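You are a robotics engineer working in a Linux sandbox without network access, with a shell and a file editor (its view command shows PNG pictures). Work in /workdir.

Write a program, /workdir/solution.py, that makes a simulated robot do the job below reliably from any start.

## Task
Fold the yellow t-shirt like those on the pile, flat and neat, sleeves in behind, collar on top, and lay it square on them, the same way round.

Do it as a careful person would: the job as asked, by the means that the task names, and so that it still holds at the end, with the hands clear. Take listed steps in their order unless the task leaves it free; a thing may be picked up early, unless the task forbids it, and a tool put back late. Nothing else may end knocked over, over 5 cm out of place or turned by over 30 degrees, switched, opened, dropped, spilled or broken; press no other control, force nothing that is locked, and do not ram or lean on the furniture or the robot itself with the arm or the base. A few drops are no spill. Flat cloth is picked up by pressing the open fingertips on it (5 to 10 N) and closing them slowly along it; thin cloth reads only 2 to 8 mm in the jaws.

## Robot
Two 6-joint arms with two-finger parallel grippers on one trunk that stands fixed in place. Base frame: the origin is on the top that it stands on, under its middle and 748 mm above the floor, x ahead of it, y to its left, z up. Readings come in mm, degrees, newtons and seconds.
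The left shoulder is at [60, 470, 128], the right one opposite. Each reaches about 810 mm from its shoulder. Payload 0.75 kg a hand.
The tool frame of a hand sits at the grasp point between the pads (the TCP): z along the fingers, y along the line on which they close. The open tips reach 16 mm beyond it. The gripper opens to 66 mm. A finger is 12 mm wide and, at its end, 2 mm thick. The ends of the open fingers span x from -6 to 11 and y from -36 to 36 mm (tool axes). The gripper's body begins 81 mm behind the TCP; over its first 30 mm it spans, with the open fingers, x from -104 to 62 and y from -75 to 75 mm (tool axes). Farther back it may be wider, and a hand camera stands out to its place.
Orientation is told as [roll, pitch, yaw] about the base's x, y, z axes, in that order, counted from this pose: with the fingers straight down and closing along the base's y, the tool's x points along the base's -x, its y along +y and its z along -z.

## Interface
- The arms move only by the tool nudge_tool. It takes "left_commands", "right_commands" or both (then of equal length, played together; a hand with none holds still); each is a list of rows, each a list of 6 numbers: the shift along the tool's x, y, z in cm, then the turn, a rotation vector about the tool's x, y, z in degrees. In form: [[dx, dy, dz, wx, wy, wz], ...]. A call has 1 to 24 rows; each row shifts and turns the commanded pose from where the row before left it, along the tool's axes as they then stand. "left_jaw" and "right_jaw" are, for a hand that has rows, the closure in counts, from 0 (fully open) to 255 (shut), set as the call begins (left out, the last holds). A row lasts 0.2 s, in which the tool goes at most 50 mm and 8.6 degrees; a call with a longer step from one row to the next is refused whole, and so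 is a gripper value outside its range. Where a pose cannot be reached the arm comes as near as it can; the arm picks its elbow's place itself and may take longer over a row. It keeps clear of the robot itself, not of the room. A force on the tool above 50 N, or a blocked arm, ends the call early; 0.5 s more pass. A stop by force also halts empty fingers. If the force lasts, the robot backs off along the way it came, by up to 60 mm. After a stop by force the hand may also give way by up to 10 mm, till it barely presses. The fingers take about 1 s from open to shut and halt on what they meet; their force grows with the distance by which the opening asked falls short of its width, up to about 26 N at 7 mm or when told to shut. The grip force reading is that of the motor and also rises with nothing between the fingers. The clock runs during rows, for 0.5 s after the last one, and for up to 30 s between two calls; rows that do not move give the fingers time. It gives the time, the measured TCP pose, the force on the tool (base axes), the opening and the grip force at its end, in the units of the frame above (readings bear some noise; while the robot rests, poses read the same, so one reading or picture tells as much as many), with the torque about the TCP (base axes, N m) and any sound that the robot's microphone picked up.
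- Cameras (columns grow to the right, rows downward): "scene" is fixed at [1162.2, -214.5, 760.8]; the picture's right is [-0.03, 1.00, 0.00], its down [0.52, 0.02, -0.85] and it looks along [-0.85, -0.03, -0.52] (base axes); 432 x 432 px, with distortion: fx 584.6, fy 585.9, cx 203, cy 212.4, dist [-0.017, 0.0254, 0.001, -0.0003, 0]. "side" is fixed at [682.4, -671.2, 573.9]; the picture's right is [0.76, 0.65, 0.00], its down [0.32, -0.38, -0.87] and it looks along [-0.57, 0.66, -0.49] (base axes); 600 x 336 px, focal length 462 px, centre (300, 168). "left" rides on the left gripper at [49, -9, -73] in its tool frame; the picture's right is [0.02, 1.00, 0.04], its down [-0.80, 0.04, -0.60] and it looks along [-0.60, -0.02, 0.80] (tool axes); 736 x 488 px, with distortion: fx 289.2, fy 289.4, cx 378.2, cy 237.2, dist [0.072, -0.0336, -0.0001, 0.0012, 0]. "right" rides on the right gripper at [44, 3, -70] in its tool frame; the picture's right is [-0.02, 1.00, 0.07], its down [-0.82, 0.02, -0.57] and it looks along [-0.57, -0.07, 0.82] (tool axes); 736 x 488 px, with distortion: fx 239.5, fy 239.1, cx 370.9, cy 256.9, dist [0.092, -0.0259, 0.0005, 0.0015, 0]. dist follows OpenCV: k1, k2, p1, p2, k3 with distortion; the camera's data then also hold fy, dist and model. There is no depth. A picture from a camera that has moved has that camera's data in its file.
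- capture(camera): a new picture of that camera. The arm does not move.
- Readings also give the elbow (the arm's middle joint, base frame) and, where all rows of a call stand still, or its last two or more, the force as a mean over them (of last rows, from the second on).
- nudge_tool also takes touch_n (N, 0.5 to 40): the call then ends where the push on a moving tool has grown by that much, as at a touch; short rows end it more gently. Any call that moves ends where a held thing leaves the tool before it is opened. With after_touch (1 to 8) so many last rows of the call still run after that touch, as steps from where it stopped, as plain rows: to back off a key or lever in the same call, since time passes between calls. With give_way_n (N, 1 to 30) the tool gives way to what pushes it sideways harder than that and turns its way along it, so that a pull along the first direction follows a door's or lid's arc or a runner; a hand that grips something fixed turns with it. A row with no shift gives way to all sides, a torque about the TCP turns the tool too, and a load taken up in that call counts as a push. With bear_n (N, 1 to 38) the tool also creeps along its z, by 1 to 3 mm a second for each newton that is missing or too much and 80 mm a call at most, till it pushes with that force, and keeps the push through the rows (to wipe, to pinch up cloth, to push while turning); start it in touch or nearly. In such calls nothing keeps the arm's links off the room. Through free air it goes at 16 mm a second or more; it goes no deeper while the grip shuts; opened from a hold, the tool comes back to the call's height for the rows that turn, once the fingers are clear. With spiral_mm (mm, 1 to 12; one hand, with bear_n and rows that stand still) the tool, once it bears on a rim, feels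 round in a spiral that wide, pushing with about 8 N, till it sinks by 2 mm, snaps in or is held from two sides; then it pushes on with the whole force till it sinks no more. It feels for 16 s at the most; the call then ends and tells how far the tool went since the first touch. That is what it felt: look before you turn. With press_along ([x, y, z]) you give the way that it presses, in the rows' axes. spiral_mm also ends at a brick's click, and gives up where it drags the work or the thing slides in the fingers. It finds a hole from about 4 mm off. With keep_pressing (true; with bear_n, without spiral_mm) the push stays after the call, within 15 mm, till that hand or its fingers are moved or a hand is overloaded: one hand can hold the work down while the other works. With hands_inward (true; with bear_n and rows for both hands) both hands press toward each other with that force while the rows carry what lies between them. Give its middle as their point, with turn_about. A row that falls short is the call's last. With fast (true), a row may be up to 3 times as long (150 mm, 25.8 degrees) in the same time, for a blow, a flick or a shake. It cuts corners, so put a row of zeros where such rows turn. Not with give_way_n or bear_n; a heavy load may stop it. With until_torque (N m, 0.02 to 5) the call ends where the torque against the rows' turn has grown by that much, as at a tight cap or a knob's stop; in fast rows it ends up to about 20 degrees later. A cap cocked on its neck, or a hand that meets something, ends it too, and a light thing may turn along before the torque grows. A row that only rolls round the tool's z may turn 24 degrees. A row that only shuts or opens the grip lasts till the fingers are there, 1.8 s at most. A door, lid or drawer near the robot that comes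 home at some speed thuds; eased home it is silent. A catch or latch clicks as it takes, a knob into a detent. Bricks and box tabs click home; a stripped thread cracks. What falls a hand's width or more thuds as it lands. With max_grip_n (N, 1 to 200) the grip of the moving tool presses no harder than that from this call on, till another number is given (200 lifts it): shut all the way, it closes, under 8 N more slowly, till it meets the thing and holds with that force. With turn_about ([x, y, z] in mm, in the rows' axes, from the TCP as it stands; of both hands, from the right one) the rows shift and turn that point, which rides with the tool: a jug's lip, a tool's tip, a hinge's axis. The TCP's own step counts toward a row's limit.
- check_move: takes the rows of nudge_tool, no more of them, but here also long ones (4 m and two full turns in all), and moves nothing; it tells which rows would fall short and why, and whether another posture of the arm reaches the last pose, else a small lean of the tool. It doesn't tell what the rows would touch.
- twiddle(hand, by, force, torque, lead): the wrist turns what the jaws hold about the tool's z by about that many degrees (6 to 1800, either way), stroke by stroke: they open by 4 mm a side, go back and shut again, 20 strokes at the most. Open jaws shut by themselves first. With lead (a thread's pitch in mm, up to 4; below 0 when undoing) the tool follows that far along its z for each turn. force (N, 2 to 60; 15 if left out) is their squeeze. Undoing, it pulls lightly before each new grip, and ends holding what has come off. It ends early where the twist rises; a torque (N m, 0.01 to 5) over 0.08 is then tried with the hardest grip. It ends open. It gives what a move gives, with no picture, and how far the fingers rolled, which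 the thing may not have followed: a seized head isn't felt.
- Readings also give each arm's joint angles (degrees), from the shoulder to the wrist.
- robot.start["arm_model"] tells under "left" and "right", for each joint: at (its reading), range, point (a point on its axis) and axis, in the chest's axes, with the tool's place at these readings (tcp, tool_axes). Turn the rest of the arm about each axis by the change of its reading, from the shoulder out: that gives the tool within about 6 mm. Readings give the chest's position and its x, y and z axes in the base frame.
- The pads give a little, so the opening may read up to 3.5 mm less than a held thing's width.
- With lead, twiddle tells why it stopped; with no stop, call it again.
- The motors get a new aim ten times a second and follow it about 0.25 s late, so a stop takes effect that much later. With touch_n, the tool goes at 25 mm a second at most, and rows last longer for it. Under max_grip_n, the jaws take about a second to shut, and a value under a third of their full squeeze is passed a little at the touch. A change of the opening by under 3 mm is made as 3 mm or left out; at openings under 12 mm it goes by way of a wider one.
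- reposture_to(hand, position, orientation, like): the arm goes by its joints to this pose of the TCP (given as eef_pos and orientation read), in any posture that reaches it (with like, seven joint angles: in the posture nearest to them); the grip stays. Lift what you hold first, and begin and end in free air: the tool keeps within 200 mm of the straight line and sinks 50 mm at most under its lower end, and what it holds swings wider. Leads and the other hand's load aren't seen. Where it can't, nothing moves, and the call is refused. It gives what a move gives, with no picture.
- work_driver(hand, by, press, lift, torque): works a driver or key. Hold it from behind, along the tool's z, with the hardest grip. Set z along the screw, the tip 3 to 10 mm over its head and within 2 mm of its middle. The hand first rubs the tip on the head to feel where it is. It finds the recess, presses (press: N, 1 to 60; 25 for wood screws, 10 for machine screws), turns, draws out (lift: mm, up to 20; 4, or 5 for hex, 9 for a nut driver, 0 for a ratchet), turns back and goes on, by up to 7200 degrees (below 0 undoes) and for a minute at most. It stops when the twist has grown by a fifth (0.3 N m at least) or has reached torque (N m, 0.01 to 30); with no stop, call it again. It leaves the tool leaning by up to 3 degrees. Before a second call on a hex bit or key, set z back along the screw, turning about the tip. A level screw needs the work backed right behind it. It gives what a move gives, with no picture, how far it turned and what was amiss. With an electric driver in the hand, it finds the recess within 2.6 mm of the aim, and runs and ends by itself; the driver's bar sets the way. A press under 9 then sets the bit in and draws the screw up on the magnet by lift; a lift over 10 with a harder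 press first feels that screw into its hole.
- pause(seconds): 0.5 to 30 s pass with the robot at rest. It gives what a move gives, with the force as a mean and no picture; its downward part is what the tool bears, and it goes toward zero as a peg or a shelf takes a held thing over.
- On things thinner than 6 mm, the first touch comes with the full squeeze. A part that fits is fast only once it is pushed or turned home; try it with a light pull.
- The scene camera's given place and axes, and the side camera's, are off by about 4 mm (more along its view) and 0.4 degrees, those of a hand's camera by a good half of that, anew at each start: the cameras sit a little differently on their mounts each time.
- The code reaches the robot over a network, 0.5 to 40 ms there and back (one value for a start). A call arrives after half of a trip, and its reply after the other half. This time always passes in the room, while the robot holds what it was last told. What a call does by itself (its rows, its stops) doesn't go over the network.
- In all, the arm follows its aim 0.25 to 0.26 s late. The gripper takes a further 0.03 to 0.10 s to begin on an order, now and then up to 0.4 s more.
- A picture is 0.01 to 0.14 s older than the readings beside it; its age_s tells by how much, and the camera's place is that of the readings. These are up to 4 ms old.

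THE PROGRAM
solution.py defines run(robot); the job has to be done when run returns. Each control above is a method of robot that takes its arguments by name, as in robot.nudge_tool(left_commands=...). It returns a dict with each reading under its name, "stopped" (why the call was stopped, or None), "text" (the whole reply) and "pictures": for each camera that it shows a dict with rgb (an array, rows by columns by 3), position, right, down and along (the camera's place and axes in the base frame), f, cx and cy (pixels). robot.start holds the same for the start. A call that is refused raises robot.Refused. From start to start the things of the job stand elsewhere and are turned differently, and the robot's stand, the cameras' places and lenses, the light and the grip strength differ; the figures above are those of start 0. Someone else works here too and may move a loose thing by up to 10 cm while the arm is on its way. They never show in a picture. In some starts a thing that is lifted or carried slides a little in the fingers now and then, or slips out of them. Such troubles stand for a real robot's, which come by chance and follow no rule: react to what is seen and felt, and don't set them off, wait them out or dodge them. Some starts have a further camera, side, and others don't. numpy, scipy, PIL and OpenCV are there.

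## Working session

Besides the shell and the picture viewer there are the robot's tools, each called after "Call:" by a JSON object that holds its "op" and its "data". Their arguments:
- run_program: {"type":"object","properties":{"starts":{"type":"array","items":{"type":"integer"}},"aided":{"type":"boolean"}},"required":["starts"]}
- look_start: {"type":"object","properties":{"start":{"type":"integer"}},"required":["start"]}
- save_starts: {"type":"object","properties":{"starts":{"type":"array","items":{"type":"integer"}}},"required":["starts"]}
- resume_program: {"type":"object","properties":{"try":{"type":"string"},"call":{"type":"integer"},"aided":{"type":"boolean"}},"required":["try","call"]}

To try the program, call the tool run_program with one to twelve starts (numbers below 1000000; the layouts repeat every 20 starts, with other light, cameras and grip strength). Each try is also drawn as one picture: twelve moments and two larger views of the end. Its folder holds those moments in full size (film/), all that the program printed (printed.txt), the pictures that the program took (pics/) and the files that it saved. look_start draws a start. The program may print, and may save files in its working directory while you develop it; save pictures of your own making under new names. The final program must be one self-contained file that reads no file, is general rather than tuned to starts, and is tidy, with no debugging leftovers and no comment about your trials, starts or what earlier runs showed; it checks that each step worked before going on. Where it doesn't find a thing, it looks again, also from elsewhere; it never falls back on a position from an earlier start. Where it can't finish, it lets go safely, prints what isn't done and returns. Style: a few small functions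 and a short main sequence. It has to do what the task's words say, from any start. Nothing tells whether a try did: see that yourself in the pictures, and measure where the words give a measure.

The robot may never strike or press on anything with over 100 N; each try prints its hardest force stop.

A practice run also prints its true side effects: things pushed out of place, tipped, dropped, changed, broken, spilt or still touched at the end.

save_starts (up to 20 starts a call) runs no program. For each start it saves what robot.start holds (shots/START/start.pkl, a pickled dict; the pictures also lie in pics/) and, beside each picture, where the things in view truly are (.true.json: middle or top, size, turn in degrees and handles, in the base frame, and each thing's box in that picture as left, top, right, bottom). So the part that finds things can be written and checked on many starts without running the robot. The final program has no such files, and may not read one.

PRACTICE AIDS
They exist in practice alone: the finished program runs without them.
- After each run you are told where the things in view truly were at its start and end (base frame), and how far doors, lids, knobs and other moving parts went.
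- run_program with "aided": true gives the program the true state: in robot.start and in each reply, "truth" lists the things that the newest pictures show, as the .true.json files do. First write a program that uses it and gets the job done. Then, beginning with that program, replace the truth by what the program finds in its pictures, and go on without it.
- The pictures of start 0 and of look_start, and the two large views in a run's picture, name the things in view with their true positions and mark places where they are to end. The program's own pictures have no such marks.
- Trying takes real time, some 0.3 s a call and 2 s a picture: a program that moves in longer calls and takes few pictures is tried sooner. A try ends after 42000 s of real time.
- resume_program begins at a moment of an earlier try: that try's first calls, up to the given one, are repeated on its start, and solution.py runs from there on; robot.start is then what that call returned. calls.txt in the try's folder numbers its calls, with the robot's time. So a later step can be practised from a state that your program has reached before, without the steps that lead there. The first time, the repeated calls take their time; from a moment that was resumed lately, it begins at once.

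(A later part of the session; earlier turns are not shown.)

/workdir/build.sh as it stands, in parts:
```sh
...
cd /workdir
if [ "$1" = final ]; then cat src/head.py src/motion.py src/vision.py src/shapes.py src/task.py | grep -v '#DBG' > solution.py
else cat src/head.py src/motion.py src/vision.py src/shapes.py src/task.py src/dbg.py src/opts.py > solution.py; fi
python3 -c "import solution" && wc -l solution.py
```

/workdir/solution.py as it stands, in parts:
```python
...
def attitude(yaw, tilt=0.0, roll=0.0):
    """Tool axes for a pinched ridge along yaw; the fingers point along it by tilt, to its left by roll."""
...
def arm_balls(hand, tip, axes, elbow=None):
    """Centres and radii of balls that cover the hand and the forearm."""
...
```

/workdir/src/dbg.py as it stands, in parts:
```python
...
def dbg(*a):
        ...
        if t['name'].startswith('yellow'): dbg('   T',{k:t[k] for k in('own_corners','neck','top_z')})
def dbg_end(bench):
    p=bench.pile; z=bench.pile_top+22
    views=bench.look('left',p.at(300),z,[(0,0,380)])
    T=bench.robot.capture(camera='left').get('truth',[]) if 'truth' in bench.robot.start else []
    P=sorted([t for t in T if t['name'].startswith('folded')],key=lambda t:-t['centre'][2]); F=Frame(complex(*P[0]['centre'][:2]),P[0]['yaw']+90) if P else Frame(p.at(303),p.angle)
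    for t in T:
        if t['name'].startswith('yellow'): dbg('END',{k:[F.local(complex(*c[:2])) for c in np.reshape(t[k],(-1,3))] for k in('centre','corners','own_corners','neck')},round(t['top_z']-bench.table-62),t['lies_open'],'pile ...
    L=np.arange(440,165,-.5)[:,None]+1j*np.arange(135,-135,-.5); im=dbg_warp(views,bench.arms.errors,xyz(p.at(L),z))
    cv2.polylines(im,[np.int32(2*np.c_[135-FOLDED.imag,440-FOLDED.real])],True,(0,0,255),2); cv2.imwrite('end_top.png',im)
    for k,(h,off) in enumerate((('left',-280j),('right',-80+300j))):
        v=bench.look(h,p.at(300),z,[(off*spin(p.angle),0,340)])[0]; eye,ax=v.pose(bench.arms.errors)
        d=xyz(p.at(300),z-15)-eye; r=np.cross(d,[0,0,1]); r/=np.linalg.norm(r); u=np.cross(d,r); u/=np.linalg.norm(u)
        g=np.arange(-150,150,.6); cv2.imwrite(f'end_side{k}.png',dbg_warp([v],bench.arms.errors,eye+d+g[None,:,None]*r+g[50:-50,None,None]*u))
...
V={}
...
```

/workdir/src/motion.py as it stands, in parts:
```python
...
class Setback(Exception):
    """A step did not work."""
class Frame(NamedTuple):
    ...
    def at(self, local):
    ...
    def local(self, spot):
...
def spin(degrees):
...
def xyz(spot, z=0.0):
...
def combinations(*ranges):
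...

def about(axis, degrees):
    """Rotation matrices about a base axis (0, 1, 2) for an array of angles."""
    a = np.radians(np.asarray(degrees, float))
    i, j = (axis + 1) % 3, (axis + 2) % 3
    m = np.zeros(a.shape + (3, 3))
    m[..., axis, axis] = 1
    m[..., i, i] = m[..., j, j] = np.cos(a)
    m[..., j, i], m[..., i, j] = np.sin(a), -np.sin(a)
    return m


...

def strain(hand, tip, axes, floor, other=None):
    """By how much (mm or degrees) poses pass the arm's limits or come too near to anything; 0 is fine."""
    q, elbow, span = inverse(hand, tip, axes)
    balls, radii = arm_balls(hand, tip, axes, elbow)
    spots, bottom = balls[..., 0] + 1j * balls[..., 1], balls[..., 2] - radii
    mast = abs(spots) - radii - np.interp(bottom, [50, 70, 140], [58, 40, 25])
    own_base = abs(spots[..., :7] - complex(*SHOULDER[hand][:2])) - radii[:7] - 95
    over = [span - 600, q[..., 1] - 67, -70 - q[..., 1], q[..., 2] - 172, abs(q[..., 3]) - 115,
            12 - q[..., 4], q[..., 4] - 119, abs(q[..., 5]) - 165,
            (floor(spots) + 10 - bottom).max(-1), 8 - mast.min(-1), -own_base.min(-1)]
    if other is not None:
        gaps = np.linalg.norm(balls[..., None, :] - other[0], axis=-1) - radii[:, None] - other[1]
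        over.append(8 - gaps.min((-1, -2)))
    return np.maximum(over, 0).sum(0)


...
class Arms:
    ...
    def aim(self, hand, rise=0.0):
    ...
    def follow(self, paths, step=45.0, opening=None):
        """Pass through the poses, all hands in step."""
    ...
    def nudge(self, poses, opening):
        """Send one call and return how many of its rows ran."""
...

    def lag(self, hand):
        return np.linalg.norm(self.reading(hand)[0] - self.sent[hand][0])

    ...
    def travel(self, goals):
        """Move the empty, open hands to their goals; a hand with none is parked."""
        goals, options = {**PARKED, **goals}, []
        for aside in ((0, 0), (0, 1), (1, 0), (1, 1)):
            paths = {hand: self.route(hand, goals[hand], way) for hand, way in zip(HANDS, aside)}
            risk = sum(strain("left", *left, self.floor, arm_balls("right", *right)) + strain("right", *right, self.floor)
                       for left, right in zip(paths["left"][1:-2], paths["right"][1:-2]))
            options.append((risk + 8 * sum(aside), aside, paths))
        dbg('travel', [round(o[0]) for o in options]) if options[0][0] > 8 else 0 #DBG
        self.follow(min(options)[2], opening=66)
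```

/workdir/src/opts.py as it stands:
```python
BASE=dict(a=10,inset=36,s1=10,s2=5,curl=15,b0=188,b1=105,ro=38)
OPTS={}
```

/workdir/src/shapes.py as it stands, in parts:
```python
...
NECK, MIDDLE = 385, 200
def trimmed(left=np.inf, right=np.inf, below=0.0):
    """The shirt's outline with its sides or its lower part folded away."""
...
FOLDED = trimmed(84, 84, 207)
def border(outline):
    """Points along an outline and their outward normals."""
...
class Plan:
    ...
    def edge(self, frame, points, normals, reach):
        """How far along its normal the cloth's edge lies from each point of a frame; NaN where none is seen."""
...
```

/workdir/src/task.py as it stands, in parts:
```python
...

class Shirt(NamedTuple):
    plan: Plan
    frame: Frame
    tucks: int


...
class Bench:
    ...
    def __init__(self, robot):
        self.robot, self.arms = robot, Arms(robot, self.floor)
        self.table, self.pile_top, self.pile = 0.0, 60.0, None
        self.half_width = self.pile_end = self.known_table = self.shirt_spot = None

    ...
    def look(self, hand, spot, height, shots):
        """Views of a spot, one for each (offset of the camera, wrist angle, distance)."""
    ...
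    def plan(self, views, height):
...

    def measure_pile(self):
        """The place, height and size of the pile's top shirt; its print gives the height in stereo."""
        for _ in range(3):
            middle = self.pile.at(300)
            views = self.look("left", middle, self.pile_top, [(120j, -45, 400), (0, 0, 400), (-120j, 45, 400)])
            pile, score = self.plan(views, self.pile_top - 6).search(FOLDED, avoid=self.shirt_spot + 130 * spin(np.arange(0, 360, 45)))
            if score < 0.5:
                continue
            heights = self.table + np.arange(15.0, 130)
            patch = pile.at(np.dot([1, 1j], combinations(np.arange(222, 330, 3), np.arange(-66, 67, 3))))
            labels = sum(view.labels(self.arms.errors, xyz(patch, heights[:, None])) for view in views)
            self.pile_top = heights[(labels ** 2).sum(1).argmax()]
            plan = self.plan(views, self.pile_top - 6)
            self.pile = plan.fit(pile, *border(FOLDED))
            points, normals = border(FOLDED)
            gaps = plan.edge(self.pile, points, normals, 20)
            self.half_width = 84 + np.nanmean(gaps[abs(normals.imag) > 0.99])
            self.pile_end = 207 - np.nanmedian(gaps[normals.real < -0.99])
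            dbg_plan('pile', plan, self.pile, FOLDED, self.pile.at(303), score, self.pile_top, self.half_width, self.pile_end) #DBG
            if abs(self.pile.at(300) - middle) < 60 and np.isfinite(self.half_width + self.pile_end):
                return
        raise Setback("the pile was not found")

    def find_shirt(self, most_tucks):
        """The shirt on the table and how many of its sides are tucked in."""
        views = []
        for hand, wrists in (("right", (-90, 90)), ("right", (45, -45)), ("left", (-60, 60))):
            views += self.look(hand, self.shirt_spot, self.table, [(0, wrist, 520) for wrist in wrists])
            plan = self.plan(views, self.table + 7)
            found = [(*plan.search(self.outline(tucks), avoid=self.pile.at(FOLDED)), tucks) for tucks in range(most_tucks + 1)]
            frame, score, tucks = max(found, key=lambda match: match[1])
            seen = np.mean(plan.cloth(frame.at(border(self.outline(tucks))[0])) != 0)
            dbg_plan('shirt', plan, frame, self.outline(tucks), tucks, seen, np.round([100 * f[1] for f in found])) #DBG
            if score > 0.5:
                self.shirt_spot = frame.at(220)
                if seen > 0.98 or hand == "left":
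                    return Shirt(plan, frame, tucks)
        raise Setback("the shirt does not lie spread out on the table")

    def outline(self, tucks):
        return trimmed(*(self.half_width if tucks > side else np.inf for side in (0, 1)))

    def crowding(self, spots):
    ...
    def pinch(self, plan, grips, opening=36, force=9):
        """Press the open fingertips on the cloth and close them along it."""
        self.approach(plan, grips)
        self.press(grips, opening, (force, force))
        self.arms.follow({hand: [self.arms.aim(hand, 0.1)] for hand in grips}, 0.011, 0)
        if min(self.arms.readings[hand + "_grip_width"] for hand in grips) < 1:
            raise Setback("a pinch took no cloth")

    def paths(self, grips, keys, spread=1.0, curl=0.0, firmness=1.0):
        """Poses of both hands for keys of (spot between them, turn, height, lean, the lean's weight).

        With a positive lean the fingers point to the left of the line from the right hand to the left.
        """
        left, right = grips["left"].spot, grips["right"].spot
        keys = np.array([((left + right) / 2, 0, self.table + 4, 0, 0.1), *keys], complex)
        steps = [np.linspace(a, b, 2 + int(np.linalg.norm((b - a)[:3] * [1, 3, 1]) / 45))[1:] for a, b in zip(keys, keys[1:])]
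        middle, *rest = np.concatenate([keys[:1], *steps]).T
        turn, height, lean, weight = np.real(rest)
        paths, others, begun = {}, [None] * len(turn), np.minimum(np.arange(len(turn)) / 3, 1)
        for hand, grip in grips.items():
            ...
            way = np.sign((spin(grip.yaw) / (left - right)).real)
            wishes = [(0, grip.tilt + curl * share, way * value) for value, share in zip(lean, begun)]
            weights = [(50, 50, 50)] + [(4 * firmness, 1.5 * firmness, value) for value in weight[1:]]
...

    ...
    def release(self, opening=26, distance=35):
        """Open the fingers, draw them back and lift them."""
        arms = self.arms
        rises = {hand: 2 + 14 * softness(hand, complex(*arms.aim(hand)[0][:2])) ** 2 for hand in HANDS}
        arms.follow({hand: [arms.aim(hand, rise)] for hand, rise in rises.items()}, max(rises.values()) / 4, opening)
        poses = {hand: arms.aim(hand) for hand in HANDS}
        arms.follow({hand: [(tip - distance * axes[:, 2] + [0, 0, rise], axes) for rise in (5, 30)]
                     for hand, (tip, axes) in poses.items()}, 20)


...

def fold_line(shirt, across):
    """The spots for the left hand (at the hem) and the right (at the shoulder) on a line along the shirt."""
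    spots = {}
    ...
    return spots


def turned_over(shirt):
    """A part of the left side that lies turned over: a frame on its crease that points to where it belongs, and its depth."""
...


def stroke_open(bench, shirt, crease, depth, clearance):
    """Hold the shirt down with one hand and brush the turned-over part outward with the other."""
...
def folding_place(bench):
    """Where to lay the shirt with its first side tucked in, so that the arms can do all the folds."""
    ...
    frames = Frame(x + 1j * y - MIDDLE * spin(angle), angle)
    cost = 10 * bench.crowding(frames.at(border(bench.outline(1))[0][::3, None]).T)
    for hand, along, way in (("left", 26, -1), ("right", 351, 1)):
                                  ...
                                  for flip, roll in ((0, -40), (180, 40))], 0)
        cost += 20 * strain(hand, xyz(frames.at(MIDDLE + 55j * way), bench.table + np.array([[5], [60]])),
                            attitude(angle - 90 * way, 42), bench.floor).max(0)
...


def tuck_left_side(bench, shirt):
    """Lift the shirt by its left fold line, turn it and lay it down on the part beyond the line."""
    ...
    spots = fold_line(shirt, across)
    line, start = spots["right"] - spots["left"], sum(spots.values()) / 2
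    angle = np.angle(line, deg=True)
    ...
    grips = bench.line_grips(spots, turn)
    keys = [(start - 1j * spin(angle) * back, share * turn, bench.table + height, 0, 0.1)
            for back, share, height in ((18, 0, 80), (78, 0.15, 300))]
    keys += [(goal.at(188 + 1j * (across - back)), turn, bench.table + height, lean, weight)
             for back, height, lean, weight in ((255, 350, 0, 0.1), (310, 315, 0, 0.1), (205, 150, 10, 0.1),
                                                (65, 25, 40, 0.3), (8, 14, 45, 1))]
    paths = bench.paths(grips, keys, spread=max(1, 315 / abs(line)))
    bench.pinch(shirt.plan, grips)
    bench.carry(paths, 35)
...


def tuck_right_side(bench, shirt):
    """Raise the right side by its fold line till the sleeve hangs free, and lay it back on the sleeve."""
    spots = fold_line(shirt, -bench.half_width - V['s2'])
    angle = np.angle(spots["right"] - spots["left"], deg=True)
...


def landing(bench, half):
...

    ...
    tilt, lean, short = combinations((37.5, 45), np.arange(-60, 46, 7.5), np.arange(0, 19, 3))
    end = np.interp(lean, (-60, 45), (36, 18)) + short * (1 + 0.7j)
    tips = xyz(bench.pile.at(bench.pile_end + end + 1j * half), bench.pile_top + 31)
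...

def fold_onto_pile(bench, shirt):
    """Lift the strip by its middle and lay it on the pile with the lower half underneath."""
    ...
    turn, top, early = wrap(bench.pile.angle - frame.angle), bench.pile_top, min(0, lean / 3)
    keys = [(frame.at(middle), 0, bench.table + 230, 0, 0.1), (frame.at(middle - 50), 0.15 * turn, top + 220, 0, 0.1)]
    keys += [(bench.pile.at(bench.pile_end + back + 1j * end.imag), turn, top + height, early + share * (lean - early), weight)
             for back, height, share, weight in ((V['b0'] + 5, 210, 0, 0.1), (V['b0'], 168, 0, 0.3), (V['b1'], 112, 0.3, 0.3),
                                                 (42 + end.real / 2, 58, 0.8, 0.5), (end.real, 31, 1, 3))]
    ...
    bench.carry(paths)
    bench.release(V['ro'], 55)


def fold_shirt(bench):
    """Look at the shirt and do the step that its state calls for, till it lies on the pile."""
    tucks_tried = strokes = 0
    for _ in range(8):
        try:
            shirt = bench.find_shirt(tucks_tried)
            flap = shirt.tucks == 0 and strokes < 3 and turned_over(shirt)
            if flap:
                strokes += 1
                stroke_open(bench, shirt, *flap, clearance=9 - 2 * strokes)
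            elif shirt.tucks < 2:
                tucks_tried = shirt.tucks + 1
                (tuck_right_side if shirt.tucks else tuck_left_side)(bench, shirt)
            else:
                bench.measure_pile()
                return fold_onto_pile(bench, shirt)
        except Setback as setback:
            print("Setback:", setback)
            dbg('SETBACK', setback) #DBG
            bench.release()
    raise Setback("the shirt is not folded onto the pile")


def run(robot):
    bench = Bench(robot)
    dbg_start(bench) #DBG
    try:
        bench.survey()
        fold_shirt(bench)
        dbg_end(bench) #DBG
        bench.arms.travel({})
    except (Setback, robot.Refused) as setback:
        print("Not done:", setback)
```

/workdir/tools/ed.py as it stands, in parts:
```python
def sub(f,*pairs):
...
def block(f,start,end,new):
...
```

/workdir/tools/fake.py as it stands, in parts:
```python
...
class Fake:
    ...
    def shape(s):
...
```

View /workdir/view/a.png

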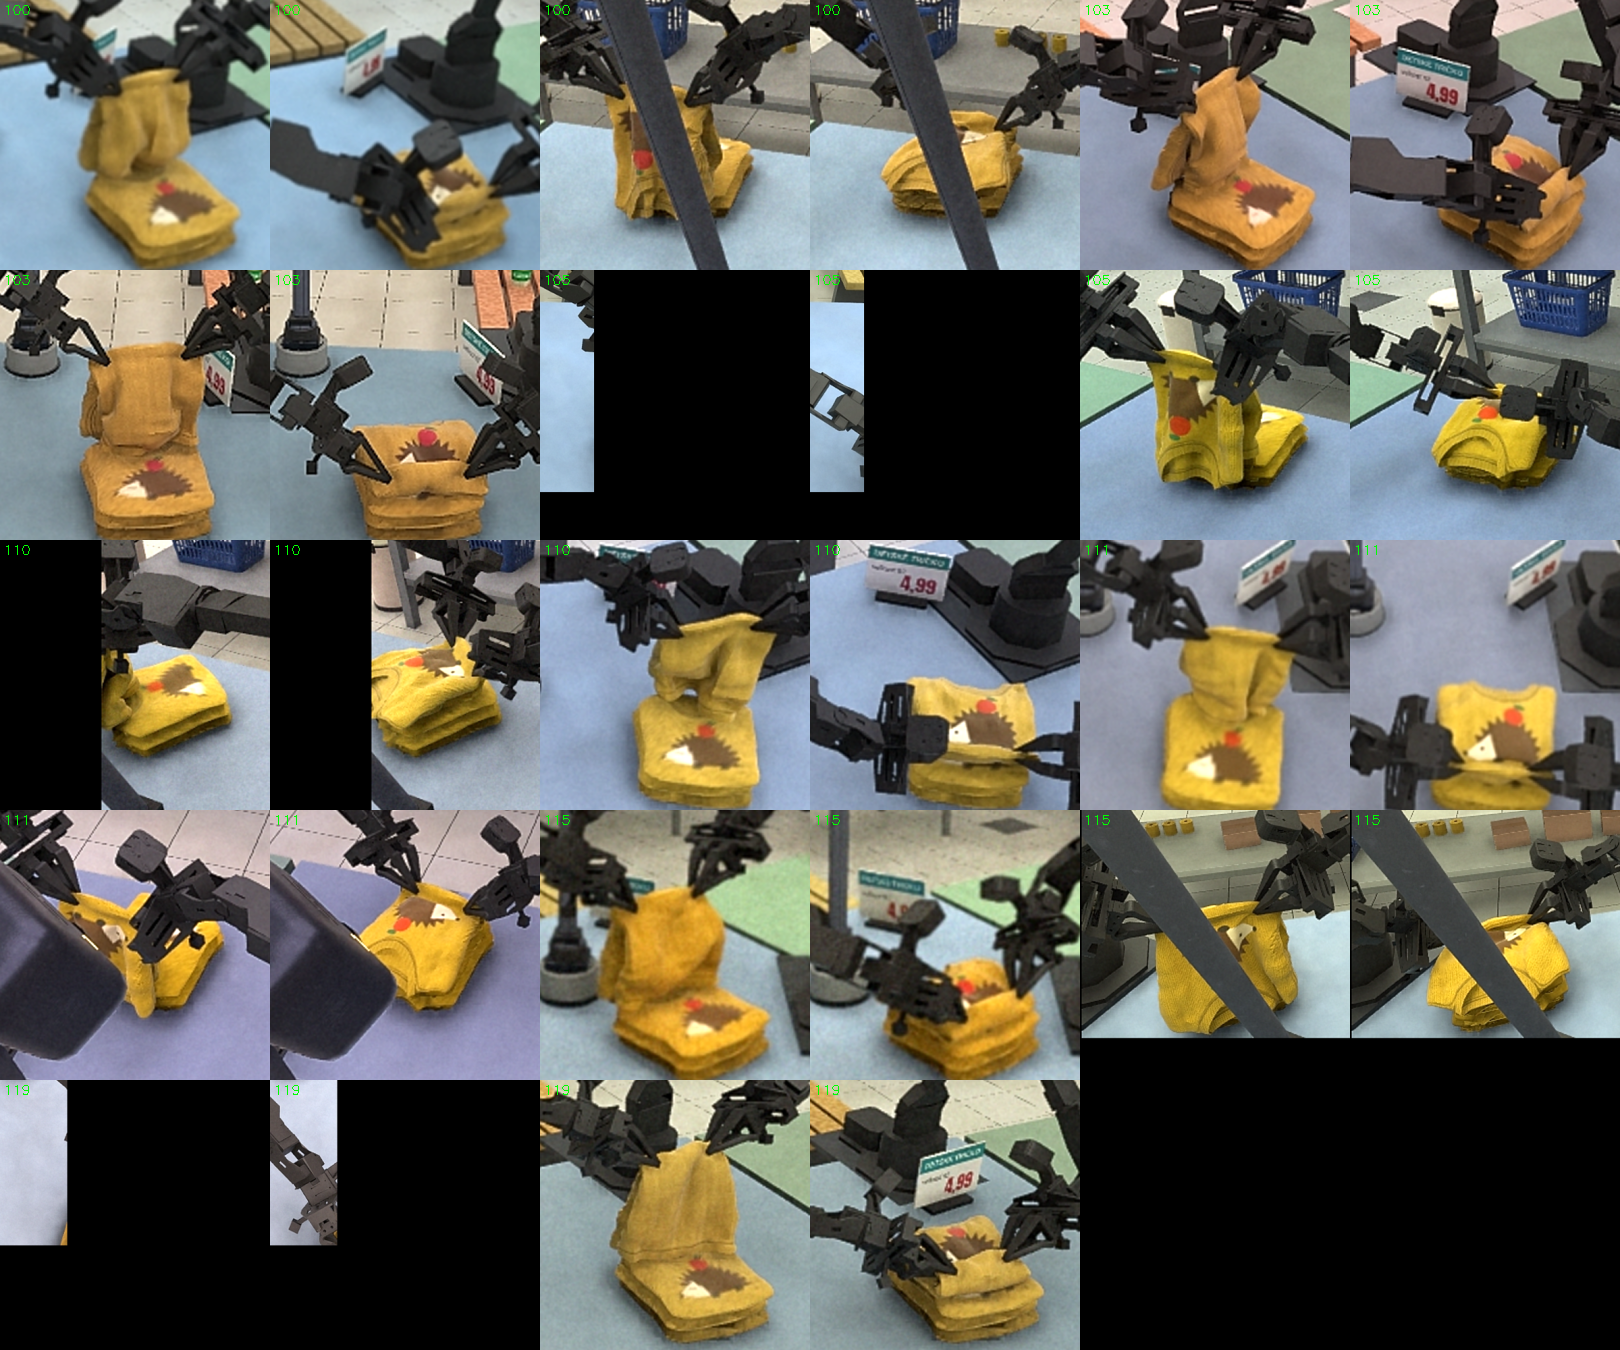

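```bash
cd /workdir && cat > tools/endtab.py <<'E'
import sys,glob,re,numpy as np
def nums(s): return np.array(list(map(float,re.findall(r'-?\d+\.?\d*',s))))
for run in sys.argv[1:]:
  for d in sorted(glob.glob(f'/workdir/runs/{run}_*'),key=lambda d:int(re.findall(r'start(\d+)',d)[0])):
    try: L=open(d+'/log.txt').read().split('\n')
    except: continue
    E=[l for l in L if l.startswith('END')]
    if not E: print(d[14:],'-'); continue
    it=[i for i,l in enumerate(L) if l.startswith('   T')][-2]; T=nums(L[it]); c=T[:12].reshape(4,3)
    m=re.findall(r'[lr] \[([^\]]*)\]',L[it-1]); l,r=nums(m[0]),nums(m[1]); u=(r-l)/np.linalg.norm(r-l); w=np.cross(u,[0,0,1]); H=(c-(l+r)/2)@np.array([w,u,[0,0,-1]]).T
    e=nums(E[-1]); cs=e[2:10].reshape(4,2); cs=cs[np.argsort(np.arctan2(cs[:,1],cs[:,0]))]
    st=nums([l for l in L if l.startswith('strip')][-1])
    print(d.split('start')[1],L[0][4:].ljust(22),'w',*re.findall(r'w (\d\.\d)',L[it-1]),'st',int(st[0]+st[1]),'hang',*['%d,%d,%d'%tuple(h) for h in H],'| collar %d %d fold %d %d x %d..%d'%(cs[2,1],cs[1,1],cs[3,1],cs[0,1],(cs[0,0]+cs[3,0])/2,e[18]),'slv %d,%d %d,%d'%tuple(e[14:18]),'top',int(e[20]),'mean',e[24:25])
E
python3 tools/endtab.py 013; python3 - <<'E'
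import sys; sys.path.insert(0,'/workdir')
from solution import *
import re
L=[l for l in open('/workdir/runs/013_start118/log.txt')]
print([l[:60] for l in L if l.startswith('travel')][:3])
for yaw in (60,70):
  for z in (161,55,5):
    a=arm_balls('left',np.array([159.,-154,z]),attitude(yaw,-30)); b=arm_balls('right',np.array([434.,13,30]),attitude(221,-7.5))
    g=np.linalg.norm(a[0][:,None]-b[0],axis=-1)-a[1][:,None]-b[1]; print(yaw,z,g.min().round(),np.unravel_index(g.argmin(),g.shape))
E
cat tools/fake.py | head -60
```

```text
100                        w 6.5 6.1 st 1 hang 11,40,142 17,-7,139 0,-41,123 16,20,144 | collar 109 -84 fold 77 -74 x -84..97 slv 48,-54 68,20 top 37 mean []
101                        w 7.0 6.4 st 13 hang -12,49,122 -19,-25,117 -34,-61,148 3,-16,112 | collar 93 -85 fold 85 -80 x -93..102 slv 16,-66 32,-22 top 56 mean []
102                        w 3.6 4.9 st -5 hang 9,80,155 46,-43,161 5,-22,92 27,90,172 | collar 104 -72 fold 85 -80 x -78..95 slv 16,-11 59,115 top 56 mean []
103                        w 6.3 6.0 st 11 hang 3,19,140 18,-37,140 5,11,122 -30,0,118 | collar 87 -87 fold 85 -83 x -85..93 slv 49,8 26,-8 top 48 mean []
105                        w 6.5 6.9 st -1 hang 22,45,144 -24,-16,144 -23,-28,115 -4,-14,120 | collar 88 -71 fold 74 -63 x -76..109 slv 18,-36 33,-22 top 51 mean []
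108                        w 5.2 4.9 st -6 hang -2,7,138 5,-47,146 6,-16,140 3,-9,126 | collar 88 -98 fold 77 -93 x -78..95 slv 56,-15 43,-8 top 48 mean []
110                        w 6.8 7.1 st 4 hang 31,36,156 2,-32,149 35,12,117 17,-21,150 | collar 100 -86 fold 70 -87 x -83..88 slv 38,25 64,-10 top 41 mean []
111                        w 6.1 6.4 st 0 hang 4,13,146 19,-11,144 -4,-7,113 -30,-2,124 | collar 94 -81 fold 78 -77 x -80..94 slv 29,-11 33,-10 top 46 mean []
113                        w 3.7 4.8 st 24 hang 32,40,145 0,-62,144 7,-71,145 1,18,131 | collar 109 -123 fold 85 -85 x -92..98 slv 56,-65 46,16 top 47 mean []
115                        w 6.5 6.5 st 7 hang 10,60,145 2,-49,145 15,11,137 -6,-3,131 | collar 99 -106 fold 81 -81 x -83..94 slv 58,9 48,-4 top 38 mean []
013_start118 -
119                        w 7.3 6.1 st -6 hang 3,48,140 -4,-56,141 23,-2,129 -14,0,138 | collar 87 -81 fold 83 -66 x -75..106 slv 74,4 45,6 top 41 mean []
['travel [184 8 124 59]\n', 'travel [134 28 90 51]\n', 'travel [182 8 124 58]\n']
60 161 6.0 (4, 10)
60 55 50.0 (4, 10)
60 5 65.0 (6, 8)
70 161 19.0 (4, 9)
70 55 59.0 (4, 10)
70 5 80.0 (4, 2)
"""kinematic dry run with drawn pictures; the cloth follows the hands ideally"""
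import sys,os,pickle,json,numpy as np,cv2,time
sys.path.insert(0,'/workdir'); import solution as S
from scipy.spatial.transform import Rotation
D=np.diag([-1.,1,-1])
import glob
def truth(n):
    T={}
    for f in glob.glob(f'/workdir/shots/{n%20}/pics/*.true.json'):
        for t in json.load(open(f))['things']:
            if t['name'] not in T or t['centre'][2]>T[t['name']]['centre'][2]: T[t['name']]=t
    return T['yellow t-shirt'],T['folded yellow t-shirt']
class Fake:
    class Refused(Exception): pass
    def __init__(s,n):
        s.start=pickle.load(open(f'/workdir/shots/{n}/start.pkl','rb')); s.r=dict(s.start); s.r['text']=''
        T,P=truth(n); c=lambda v:complex(*v[:2]); oc=[c(v) for v in T['own_corners']]; N=c(T['neck'])
        a0,b0,a1,b1=(oc[1],N,-151j,385) if n==10 else (oc[0],N,151j,385) if n==13 else (oc[0],oc[1],151j,-151j)
        ang=np.angle((b0-a0)/(b1-a1),deg=True); s.f=S.Frame(a0-S.spin(ang)*a1,ang); s.z=P['centre'][2]-49
        s.p=S.Frame(c(P['centre'])-303*S.spin(P['yaw']+90),P['yaw']+90); s.lim=[999,999,0]; s.cut={7:(280+145j,90),8:(250+115j,68),18:(250+118j,68),10:(80+70j,135)}.get(n); s.held=None; s.sz=s.z
        s.mount={}
        for h in S.HANDS:
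            p,R=s.pose(h); k=s.start['pictures'][h]; s.mount[h]=R.T@(k['position']-p),R.T@np.array([k['right'],k['down'],k['along']]).T
    def pose(s,h): return np.array(s.r[h+'_eef_pos']),Rotation.from_euler('xyz',s.r[h+'_orientation'],degrees=True).as_matrix()@D
    def tip(s,h): p,R=s.pose(h); return p+R@S.TIP
    def shape(s):
        o=S.trimmed(*s.lim)
        if s.cut:
            o=np.concatenate([np.linspace(a,b,8) for a,b in zip(o,o[1:])]); F=S.Frame(*s.cut); l=F.local(o); o=o[l.real<=0]; o=np.r_[o,o[:1]]
        return o
    def pause(s,seconds): return s.r
    def capture(s,camera):
        if camera not in S.HANDS: return dict(s.r)
        k=dict(s.start['pictures'][camera]); p,R=s.pose(camera); e=p+R@s.mount[camera][0]; A=R@s.mount[camera][1]
        k.update(position=e,right=A[:,0],down=A[:,1],along=A[:,2],dist=np.zeros(5)); im=np.zeros((488,736,3),np.uint8); im[:]=(90,100,120)
        for f,o,z in ((s.p,S.FOLDED,s.z+57),(s.f,s.shape(),s.sz)):
            for o,col in ((o,(190,140,40)),(np.r_[S.PRINT,S.PRINT[:1]],(110,70,55))):
                o=np.concatenate([np.linspace(a,b,20) for a,b in zip(o,o[1:])]); q=(S.xyz(f.at(o),z)-e)@A; q=q[q[:,2]>5]
                if len(q)>2: cv2.fillPoly(im,[np.int32(16*(q[:,:2]/q[:,2:]*[k['f'],k['fy']]+[k['cx'],k['cy']]))],col,shift=4)
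        k['rgb']=im; return dict(s.r,pictures={camera:k})
    def nudge_tool(s,**k):
        t=[complex(*s.tip(h)[:2]) for h in S.HANDS]
        if k.get('left_jaw')==193: s.cut=None
        if k.get('left_jaw')==255 and not s.held: s.held=[s.f.local(x) for x in t]; s.high=0
        elif s.held and k.get('right_jaw',255)<255:
            a,b=s.held; ang=np.angle((t[1]-t[0])/(b-a),deg=True); s.f=S.Frame(t[0]-S.spin(ang)*a,ang); s.held=None
            if s.high>100:
                s.lim=[999 if v==140 else v for v in s.lim]
                if abs(a-b)<200: s.lim[2]=a.real+10; s.sz=s.z+80
                else: s.lim[int(a.imag<0)]=abs(a.imag)-8
        for h in S.HANDS:
            p,R=s.pose(h)
            for r in k.get(h+'_commands',[]):
                assert np.linalg.norm(r[:3])<=5 and np.linalg.norm(r[3:])<=8.6,r
                p=p+R@r[:3]*10; R=R@Rotation.from_rotvec(r[3:],degrees=True).as_matrix(); n=len(k[h+'_commands']); s.high=max(getattr(s,'high',0),p[2])
            s.r[h+'_eef_pos']=p; s.r[h+'_orientation']=Rotation.from_matrix(R@D).as_euler('xyz',degrees=True)
            s.r[h+'_force']=[0,0,10. if s.tip(h)[2]<s.z+4 else 0]
            if h+'_jaw' in k: s.r[h+'_grip_width']=max(3.5,round(66*(1-k[h+'_jaw']/255)))
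        s.r['clock']=round(s.r['clock']+.5+.2*n,1); return s.r
if __name__=='__main__':
```

```bash
cd /workdir && for s in 105 119 103 111; do tac runs/013_start$s/log.txt | sed '/^close look/q' | tac | grep '^\[' | grep -B1 -A1 -m2 'w 3[0-9]\.' | cut -c8-200 | head -3; done; python3 tools/sheet.py view/a.png 4 400 runs/013_start105/end_side0.png runs/013_start105/end_side1.png runs/013_start119/end_side0.png runs/013_start119/end_side1.png runs/013_start103/end_side0.png runs/013_start103/end_side1.png runs/013_start100/end_side0.png runs/013_start100/end_side1.png
```

```text
218.7 l [552 247  82] e [-5 -1  0] 1 Fz 1.7 w 6.4 | r [553 162  82] e [-2  3 -2] 1 Fz 3.0 w 6.7 | 
220.1 l [552 247  94] e [ -3   0 -11] 2 Fz -1.1 w 38.4 | r [553 162 105] e [  1   1 -19] 1 Fz 0.1 w 37.3 | 
221.6 l [531 291 150] e [ -2   2 -11] 2 Fz -2.5 w 38.4 | r [524 118 152] e [ -1   1 -29] 2 Fz -2.9 w 37.7 | 
213.1 l [480 297  87] e [-6 -2  3] 1 Fz 1.8 w 7.1 | r [468 221  87] e [-3  3 -3] 1 Fz 2.4 w 6.1 | 
214.5 l [480 297  95] e [-4 -2 -7] 1 Fz -2.1 w 38.1 | r [468 221 110] e [  3   1 -15] 1 Fz -0.6 w 38.1 | 
216.4 l [474 346 149] e [-5 -1 -9] 2 Fz -2.7 w 38.2 | r [439 177 157] e [  1   1 -28] 2 Fz -2.2 w 38.1 | 
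236.8 l [464 262  80] e [-3  0 -1] 1 Fz 1.3 w 6.5 | r [477 156  80] e [-1  2  1] 1 Fz -0.1 w 6.0 | 
238.2 l [464 262  89] e [ -2   1 -10] 1 Fz -3.3 w 38.2 | r [477 156 101] e [ 2  0 -7] 1 Fz 0.2 w 37.9 | 
239.7 l [450 304 151] e [ -2  -1 -10] 1 Fz -3.2 w 38.4 | r [469 111 162] e [  1   0 -25] 2 Fz -2.7 w 37.9 | 
218.4 l [370 270  89] e [-4  0  0] 1 Fz 0.6 w 6.1 | r [359 185  89] e [ 1  1 -5] 1 Fz 0.6 w 6.4 | 
219.9 l [370 270  94] e [ 0  0 -3] 1 Fz -0.7 w 38.0 | r [359 185 108] e [  1   0 -16] 2 Fz -0.2 w 38.3 | 
221.5 l [388 312 155] e [ 0  0 -9] 1 Fz -2.2 w 38.0 | r [367 140 169] e [  3   0 -27] 2 Fz -1.6 w 38.3 | 
```

View /workdir/view/a.png

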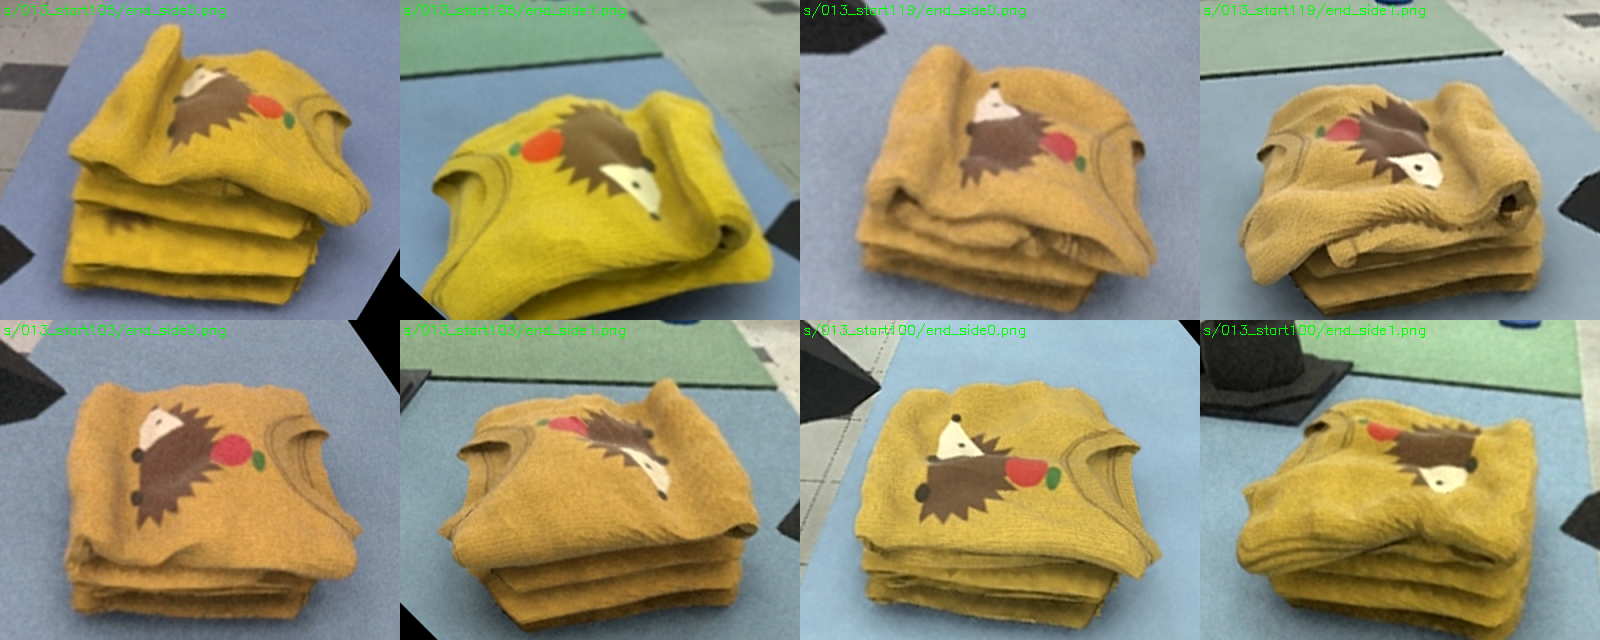

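```bash
cd /workdir && cp -r src /tmp/src_013 && cat tools/ed.py && cat > /tmp/e1.py <<'E'
exec(open('tools/ed.py').read())
sub('src/motion.py','''def strain(hand, tip, axes, floor, other=None):''','''def clash(first, second):
    """By how much two arms' balls come too near to each other."""
    gaps = np.linalg.norm(first[0][..., None, :] - second[0][..., None, :, :], axis=-1) - first[1][:, None] - second[1]
    return np.maximum(12 - gaps.min((-1, -2)), 0)


def strain(hand, tip, axes, floor, other=None):''',
'''    if other is not None:
        gaps = np.linalg.norm(balls[..., None, :] - other[0], axis=-1) - radii[:, None] - other[1]
        over.append(8 - gaps.min((-1, -2)))
    return np.maximum(over, 0).sum(0)
''','''    return np.maximum(over, 0).sum(0) + (0 if other is None else clash((balls, radii), other))
''',
'''            risk = sum(strain("left", *left, self.floor, arm_balls("right", *right)) + strain("right", *right, self.floor)
                       for left, right in zip(paths["left"][1:-2], paths["right"][1:-2]))
            options.append((risk + 8 * sum(aside), aside, paths))
        dbg('travel', [round(o[0]) for o in options]) if options[0][0] > 8 else 0 #DBG
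        self.follow(min(options)[2], opening=66)
''','''            risk = sum(strain(hand, *stacked(path[1:-2]), self.floor).sum() for hand, path in paths.items())
            for waits in ((0, 0), (0, 10), (10, 0)):
                timed = {hand: path[:1] * wait + path + path[-1:] * (max(waits) - wait)
                         for (hand, path), wait in zip(paths.items(), waits)}
                (balls, radii), right = (arm_balls(hand, *stacked(path)) for hand, path in timed.items())
                options.append((risk + 3 * clash((balls, radii + 15), right).max() + 8 * sum(aside) + sum(waits), timed))
        dbg('travel', [round(o[0]) for o in options]) if options[0][0] > 8 else 0 #DBG
        self.follow(min(options, key=lambda option: option[0])[1], opening=66)
''',
'''def about(axis''','''def stacked(poses):
    return map(np.array, zip(*poses))


def about(axis''',
'''    def lag(self''','''    def set_fingers(self, hands, opening):
        self.nudge({hand: [self.sent[hand]] * 9 for hand in hands}, opening)

    def lag(self''')
sub('src/task.py',
'''        self.arms.follow({hand: [self.arms.aim(hand, 0.1)] for hand in grips}, 0.011, 0)
''','''        self.arms.set_fingers(grips, 0)
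''',
'''    tucks: int
''','''    stage: int
''',
'''

class Shirt(''','''SPREAD, SHAKEN_OUT, ONE_SIDE_IN, STRIP = range(4)


class Shirt(''',
'''    def find_shirt(self, most_tucks):
        """The shirt on the table and how many of its sides are tucked in."""''','''    def find_shirt(self, stages):
        """The shirt on the table and the one of these stages that it is in."""''',
'''self.outline(tucks), avoid=self.pile.at(FOLDED)), tucks) for tucks in range(most_tucks + 1)]
            frame, score, tucks =''','''self.outline(stage), avoid=self.pile.at(FOLDED)), stage) for stage in stages]
            frame, score, stage =''',
'''border(self.outline(tucks))[0])) != 0)''','''border(self.outline(stage))[0])) != 0)''',
'''self.outline(tucks), tucks, seen''','''self.outline(stage), stage, seen''',
'''Shirt(plan, frame, tucks)''','''Shirt(plan, frame, stage)''',
'''    def outline(self, tucks):
        return trimmed(*(self.half_width if tucks > side else np.inf for side in (0, 1)))
''','''    def outline(self, stage):
        return trimmed(*[(), (122,), (self.half_width,), (self.half_width, self.half_width)][stage])
''',
'''            wishes = [(0, grip.tilt''','''            twist = np.angle(way * spin(grip.yaw) / (left - right), deg=True)
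            wishes = [(-twist * share, grip.tilt''',
'''bench.outline(1)''','''bench.outline(ONE_SIDE_IN)''',
'''frames.at(MIDDLE + 55j * way)''','''frames.at(MIDDLE + 20 + 50j * way)''')
block('src/task.py','def fold_line(','def turned_over(','''def fold_line(shirt, across, taper=0.0):
    """The spots for the left hand (at the hem) and the right (at the shoulder) on a line along the shirt."""
    spots = {}
    for hand, end, way in (("left", 1j * across, -1), ("right", 372 + 1j * (across - taper), 1)):
        gaps = shirt.plan.edge(shirt.frame, end + 1j * np.arange(-8, 9, 4), way, 110)
        if np.isnan(gaps).all():
            raise Setback("the end of a fold line was not seen")
        spots[hand] = shirt.frame.at(end + way * (np.nanmedian(gaps) - 26))
    return spots


def rumpled(bench, shirt, side):
    """Whether the outline of the shirt's left (1) or right (-1) half is out of shape."""
    points, normals = border(bench.outline(shirt.stage))
    gaps = shirt.plan.edge(shirt.frame, points, normals, 30)[side * points.imag > -55]
    dbg('rumpled', [round(100 * np.mean(abs(gaps) < k)) for k in (6, 9, 12, 15)]) #DBG
    return np.mean(abs(gaps) < 12) < 0.88


''')
block('src/task.py','def tuck_left_side(','    line, start','''def tuck_left_side(bench, shirt, across, taper=0.0):
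    """Lift the shirt by a line along its left side, turn it and lay it down on the part beyond the line."""
    spots, goal = fold_line(shirt, across, taper), folding_place(bench)
''')
sub('src/task.py','''    keys = [(start - 1j * spin(angle) * back, share * turn, bench.table + height, 0, 0.1)
            for back, share, height in ((18, 0, 80), (78, 0.15, 300))]
    keys += [(goal.at(188 + 1j * (across - back)), turn, bench.table + height, lean, weight)
             for back, height, lean, weight in ((255, 350, 0, 0.1), (310, 315, 0, 0.1), (205, 150, 10, 0.1),
                                                (65, 25, 40, 0.3), (8, 14, 45, 1))]
    paths = bench.paths(grips, keys, spread=max(1, 315 / abs(line)))
''','''    keys = [(start - 1j * spin(angle) * back, share * turn, bench.table + height, 0, 0.1)
            for back, share, height in ((18, 0, 80), (78, 0.15, 300))]
    keys += [(goal.at(188 + 1j * (across - back)), turn, bench.table + height, lean, weight)
             for back, height, lean, weight in ((255, across + 258, 0, 0.1), (310, across + 222, 0, 0.1), (205, 150, 10, 0.1),
                                                (65, 25, 40, 0.3), (8, 14, 45, 1))]
    paths = bench.paths(grips, keys, spread=max(1, (350 - 0.38 * max(across, 92)) / abs(line)))
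''',
'''-bench.half_width - V['s2'])''','''-bench.half_width - V['s2'], -V['tp'])''',
'''    keys = [(frame.at(middle), 0, bench.table + 230, 0, 0.1), (frame.at(middle - 50), 0.15 * turn, top + 220, 0, 0.1)]
''','''    keys = [(frame.at(middle), 0, bench.table + 230, V['hl'], 0.3), (frame.at(middle - 50), 0.15 * turn, top + 220, V['hl'], 0.3)]
    if V['peel']: #DBG
        keys[:1] = [(frame.at(middle + V['peel'] * share), 0, bench.table + height, 30 * share * np.sign(V['peel']), 0.1) for share, height in ((0.2, 50), (1, 160), (0.9, 230))] #DBG
    early = V['hl'] or early #DBG
''',
'''(36, 18))''','''(32, 12))''',
'''210, 0, 0.1), (V['b0']''','''210, 0, 0.3), (V['b0']''',
'''    bench.release(V['ro'], 55)
''','''    bench.release(V['ro'], 55)
    return lean


def draw_fold_out(bench, shortfall):
    """Take the fold of the shirt on the pile by its middle and draw it out to the pile's far edge."""
    arms, spot = bench.arms, bench.pile.at(bench.pile_end + shortfall + 12)
    poses = [[(xyz(spot - spin(bench.pile.angle) * ahead, bench.pile_top + height), attitude(bench.pile.angle + 90 * way, 0, -way * lean))
              for ahead, height, lean in ((0, 80, 0), (0, 15, 0), (0, 32, 0), (shortfall, 31, last))]
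             for last in (45, 30, 15, 0) for way in (1, -1)]
    poses = min(poses, key=lambda path: strain("left", *stacked(path), bench.floor).sum())
    dbg('draw', shortfall, strain("left", *stacked(poses), bench.floor), poses[-1][1][2, 2]) #DBG
    arms.travel({"left": poses[0]})
    arms.follow({"left": poses[1:2]}, 10)
    arms.set_fingers(["left"], 0)
    arms.follow({"left": poses[2:]}, 8)
    bench.release(V['ro'], 55)
''',
'''        rises = {hand: 2 + 14 * softness''','''        rises = {hand: 2 + 20 * softness''',
'''[(tip - distance * axes[:, 2] + [0, 0, rise], axes) for rise in (5, 30)]''','''[(tip - distance * axes[:, 2] + [0, 0, rise], axes) for rise in (rises[hand], 40)]''',
'''            heights = self.table + np.arange(15.0, 130)
            patch = pile.at(np.dot([1, 1j], combinations(np.arange(222, 330, 3), np.arange(-66, 67, 3))))
            labels = sum(view.labels(self.arms.errors, xyz(patch, heights[:, None])) for view in views)
            self.pile_top = heights[(labels ** 2).sum(1).argmax()]
''','''            self.pile_print, self.pile_top = self.find_print(views, pile)
''',
'''    def measure_pile(self):''','''    def find_print(self, views, frame):
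        """The middle of a shirt's print, and the height at which the views agree on it."""
        heights = self.table + np.arange(15.0, 160)
        patch = frame.at(np.dot([1, 1j], combinations(np.arange(222, 360, 3), np.arange(-69, 70, 3))))
        labels = sum(view.labels(self.arms.errors, xyz(patch, heights[:, None])) for view in views)
        best = (labels ** 2).sum(1).argmax()
        return np.average(patch, weights=(labels[best] < 0) + 1e-9), heights[best]

    def pile_views(self):
        return self.look("left", self.pile.at(300), self.pile_top, [(120j, -45, 400), (0, 0, 400), (-120j, 45, 400)])

    def measure_pile(self):''',
'''            middle = self.pile.at(300)
            views = self.look("left", middle, self.pile_top, [(120j, -45, 400), (0, 0, 400), (-120j, 45, 400)])
''','''            middle, views = self.pile.at(300), self.pile_views()
''',
'''self.half_width = self.pile_end =''','''self.half_width = self.pile_end = self.pile_print =''')
block('src/task.py','def fold_shirt(','def run(','''def fold_shirt(bench):
    """Look at the shirt and do the step that its state calls for, till it lies on the pile."""
    stages, strokes, shakes = {SPREAD}, 0, 0
    for _ in range(10):
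        try:
            shirt = bench.find_shirt(stages)
            flap = shirt.stage == SPREAD and strokes < 3 and turned_over(shirt)
            if flap:
                strokes += 1
                stroke_open(bench, shirt, *flap, clearance=9 - 2 * strokes)
            elif shirt.stage == SPREAD and (rumpled(bench, shirt, 1) or V['rough']):
                stages.add(SHAKEN_OUT)
                tuck_left_side(bench, shirt, 130)
            elif shirt.stage < ONE_SIDE_IN:
                stages.add(ONE_SIDE_IN)
                tuck_left_side(bench, shirt, bench.half_width + V['s1'], V['tp'])
            elif shirt.stage == ONE_SIDE_IN and (rumpled(bench, shirt, -1) or V['again']) and not shakes:
                shakes += 1
                tuck_left_side(bench, shirt, bench.half_width - 10)
            elif shirt.stage == ONE_SIDE_IN:
                stages.add(STRIP)
                tuck_right_side(bench, shirt)
            else:
                bench.measure_pile()
                return fold_onto_pile(bench, shirt)
        except Setback as setback:
            print("Setback:", setback)
            dbg('SETBACK', setback) #DBG
            bench.release()
    raise Setback("the shirt is not folded onto the pile")


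def square_up(bench):
    for _ in range(2):
        spot, height = bench.find_print(bench.pile_views(), bench.pile)
        offset = bench.pile.local(spot) - bench.pile.local(bench.pile_print)
        dbg('print', offset, height - bench.pile_top, bench.pile.local(bench.pile_print)) #DBG
        dbg_truth(bench) #DBG
        if offset.real < V['draw'] or _:
            return
        draw_fold_out(bench, offset.real - 4)


''')
sub('src/task.py','''        fold_shirt(bench)
''','''        fold_shirt(bench)
        square_up(bench)
''')
sub('src/dbg.py','''def dbg_end(bench):
    p=bench.pile; z=bench.pile_top+22
    views=bench.look('left',p.at(300),z,[(0,0,380)])
''','''def dbg_truth(bench):
    p=bench.pile
''',''''pile',F.local(p.at(303)))
''',''''pile',F.local(p.at(303)),round(t['centre'][2]-P[0]['centre'][2]-10) if P else 0)
def dbg_end(bench):
    p=bench.pile; z=bench.pile_top+22
    views=bench.look('left',p.at(300),z,[(0,0,380)])
''')
open('src/opts.py','w').write('''BASE=dict(a=10,inset=36,s1=10,s2=5,curl=15,b0=184,b1=100,ro=38,tp=0,hl=0,peel=0,rough=0,again=0,draw=16)
OPTS={0:dict(peel=90),1:dict(peel=90,curl=5),2:dict(hl=-30),3:dict(again=1,hl=-30,curl=5),5:{},8:dict(tp=8),12:dict(tp=8,curl=5),13:dict(hl=30,peel=90),15:dict(rough=1,peel=-100),16:dict(hl=30,curl=5),18:dict(tp=8,peel=90),19:{}}
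''')
E
python3 /tmp/e1.py && sed -i 's/s.lim=\[999 if v==140 else v for v in s.lim\]/pass/; s/else: s.lim\[int(a.imag<0)\]=abs(a.imag)-8/else: s.lim[int(a.imag<0)]=max(82,abs(a.imag)-8)/; s/if k.get(.left_jaw.)==255 and not s.held/if k.get("right_jaw")==255 and not s.held/' tools/fake.py && ./build.sh && tail -8 tools/fake.py && nproc && (for n in 1 5 18 2; do python3 tools/fake.py $n & done; wait; for n in 1 18; do grep -vE '^(\[|   T|calib)' /tmp/fake$n/log.txt | cut -c1-200; done)
```

```text
def sub(f,*pairs):
    p=f'/workdir/src/{f}.py'; s=open(p).read()
    for a,b in zip(pairs[::2],pairs[1::2]):
        assert s.count(a)==1,(s.count(a),a); s=s.replace(a,b)
    open(p,'w').write(s)
def block(f,start,end,new):
    p=f'/workdir/src/{f}.py'; s=open(p).read(); assert s.count(start)==1,start; i=s.index(start); j=s.index(end,i+1) if end else len(s)
    open(p,'w').write(s[:i]+new+s[j:])Traceback (most recent call last):
  File "/tmp/e1.py", line 2, in <module>
    sub('src/motion.py','''def strain(hand, tip, axes, floor, other=None):''','''def clash(first, second):
    ~~~^^^^^^^^^^^^^^^^^^^^^^^^^^^^^^^^^^^^^^^^^^^^^^^^^^^^^^^^^^^^^^^^^^^^^^^^^^^^^^^^^^^^^^^^^^^^^^^^^^^
        """By how much two arms' balls come too near to each other."""
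        ^^^^^^^^^^^^^^^^^^^^^^^^^^^^^^^^^^^^^^^^^^^^^^^^^^^^^^^^^^^^^^
    ...<32 lines>...
    
    
        def lag(self''')
        ^^^^^^^^^^^^^^^^
  File "<string>", line 2, in sub
FileNotFoundError: [Errno 2] No such file or directory: '/workdir/src/src/motion.py.py'
```

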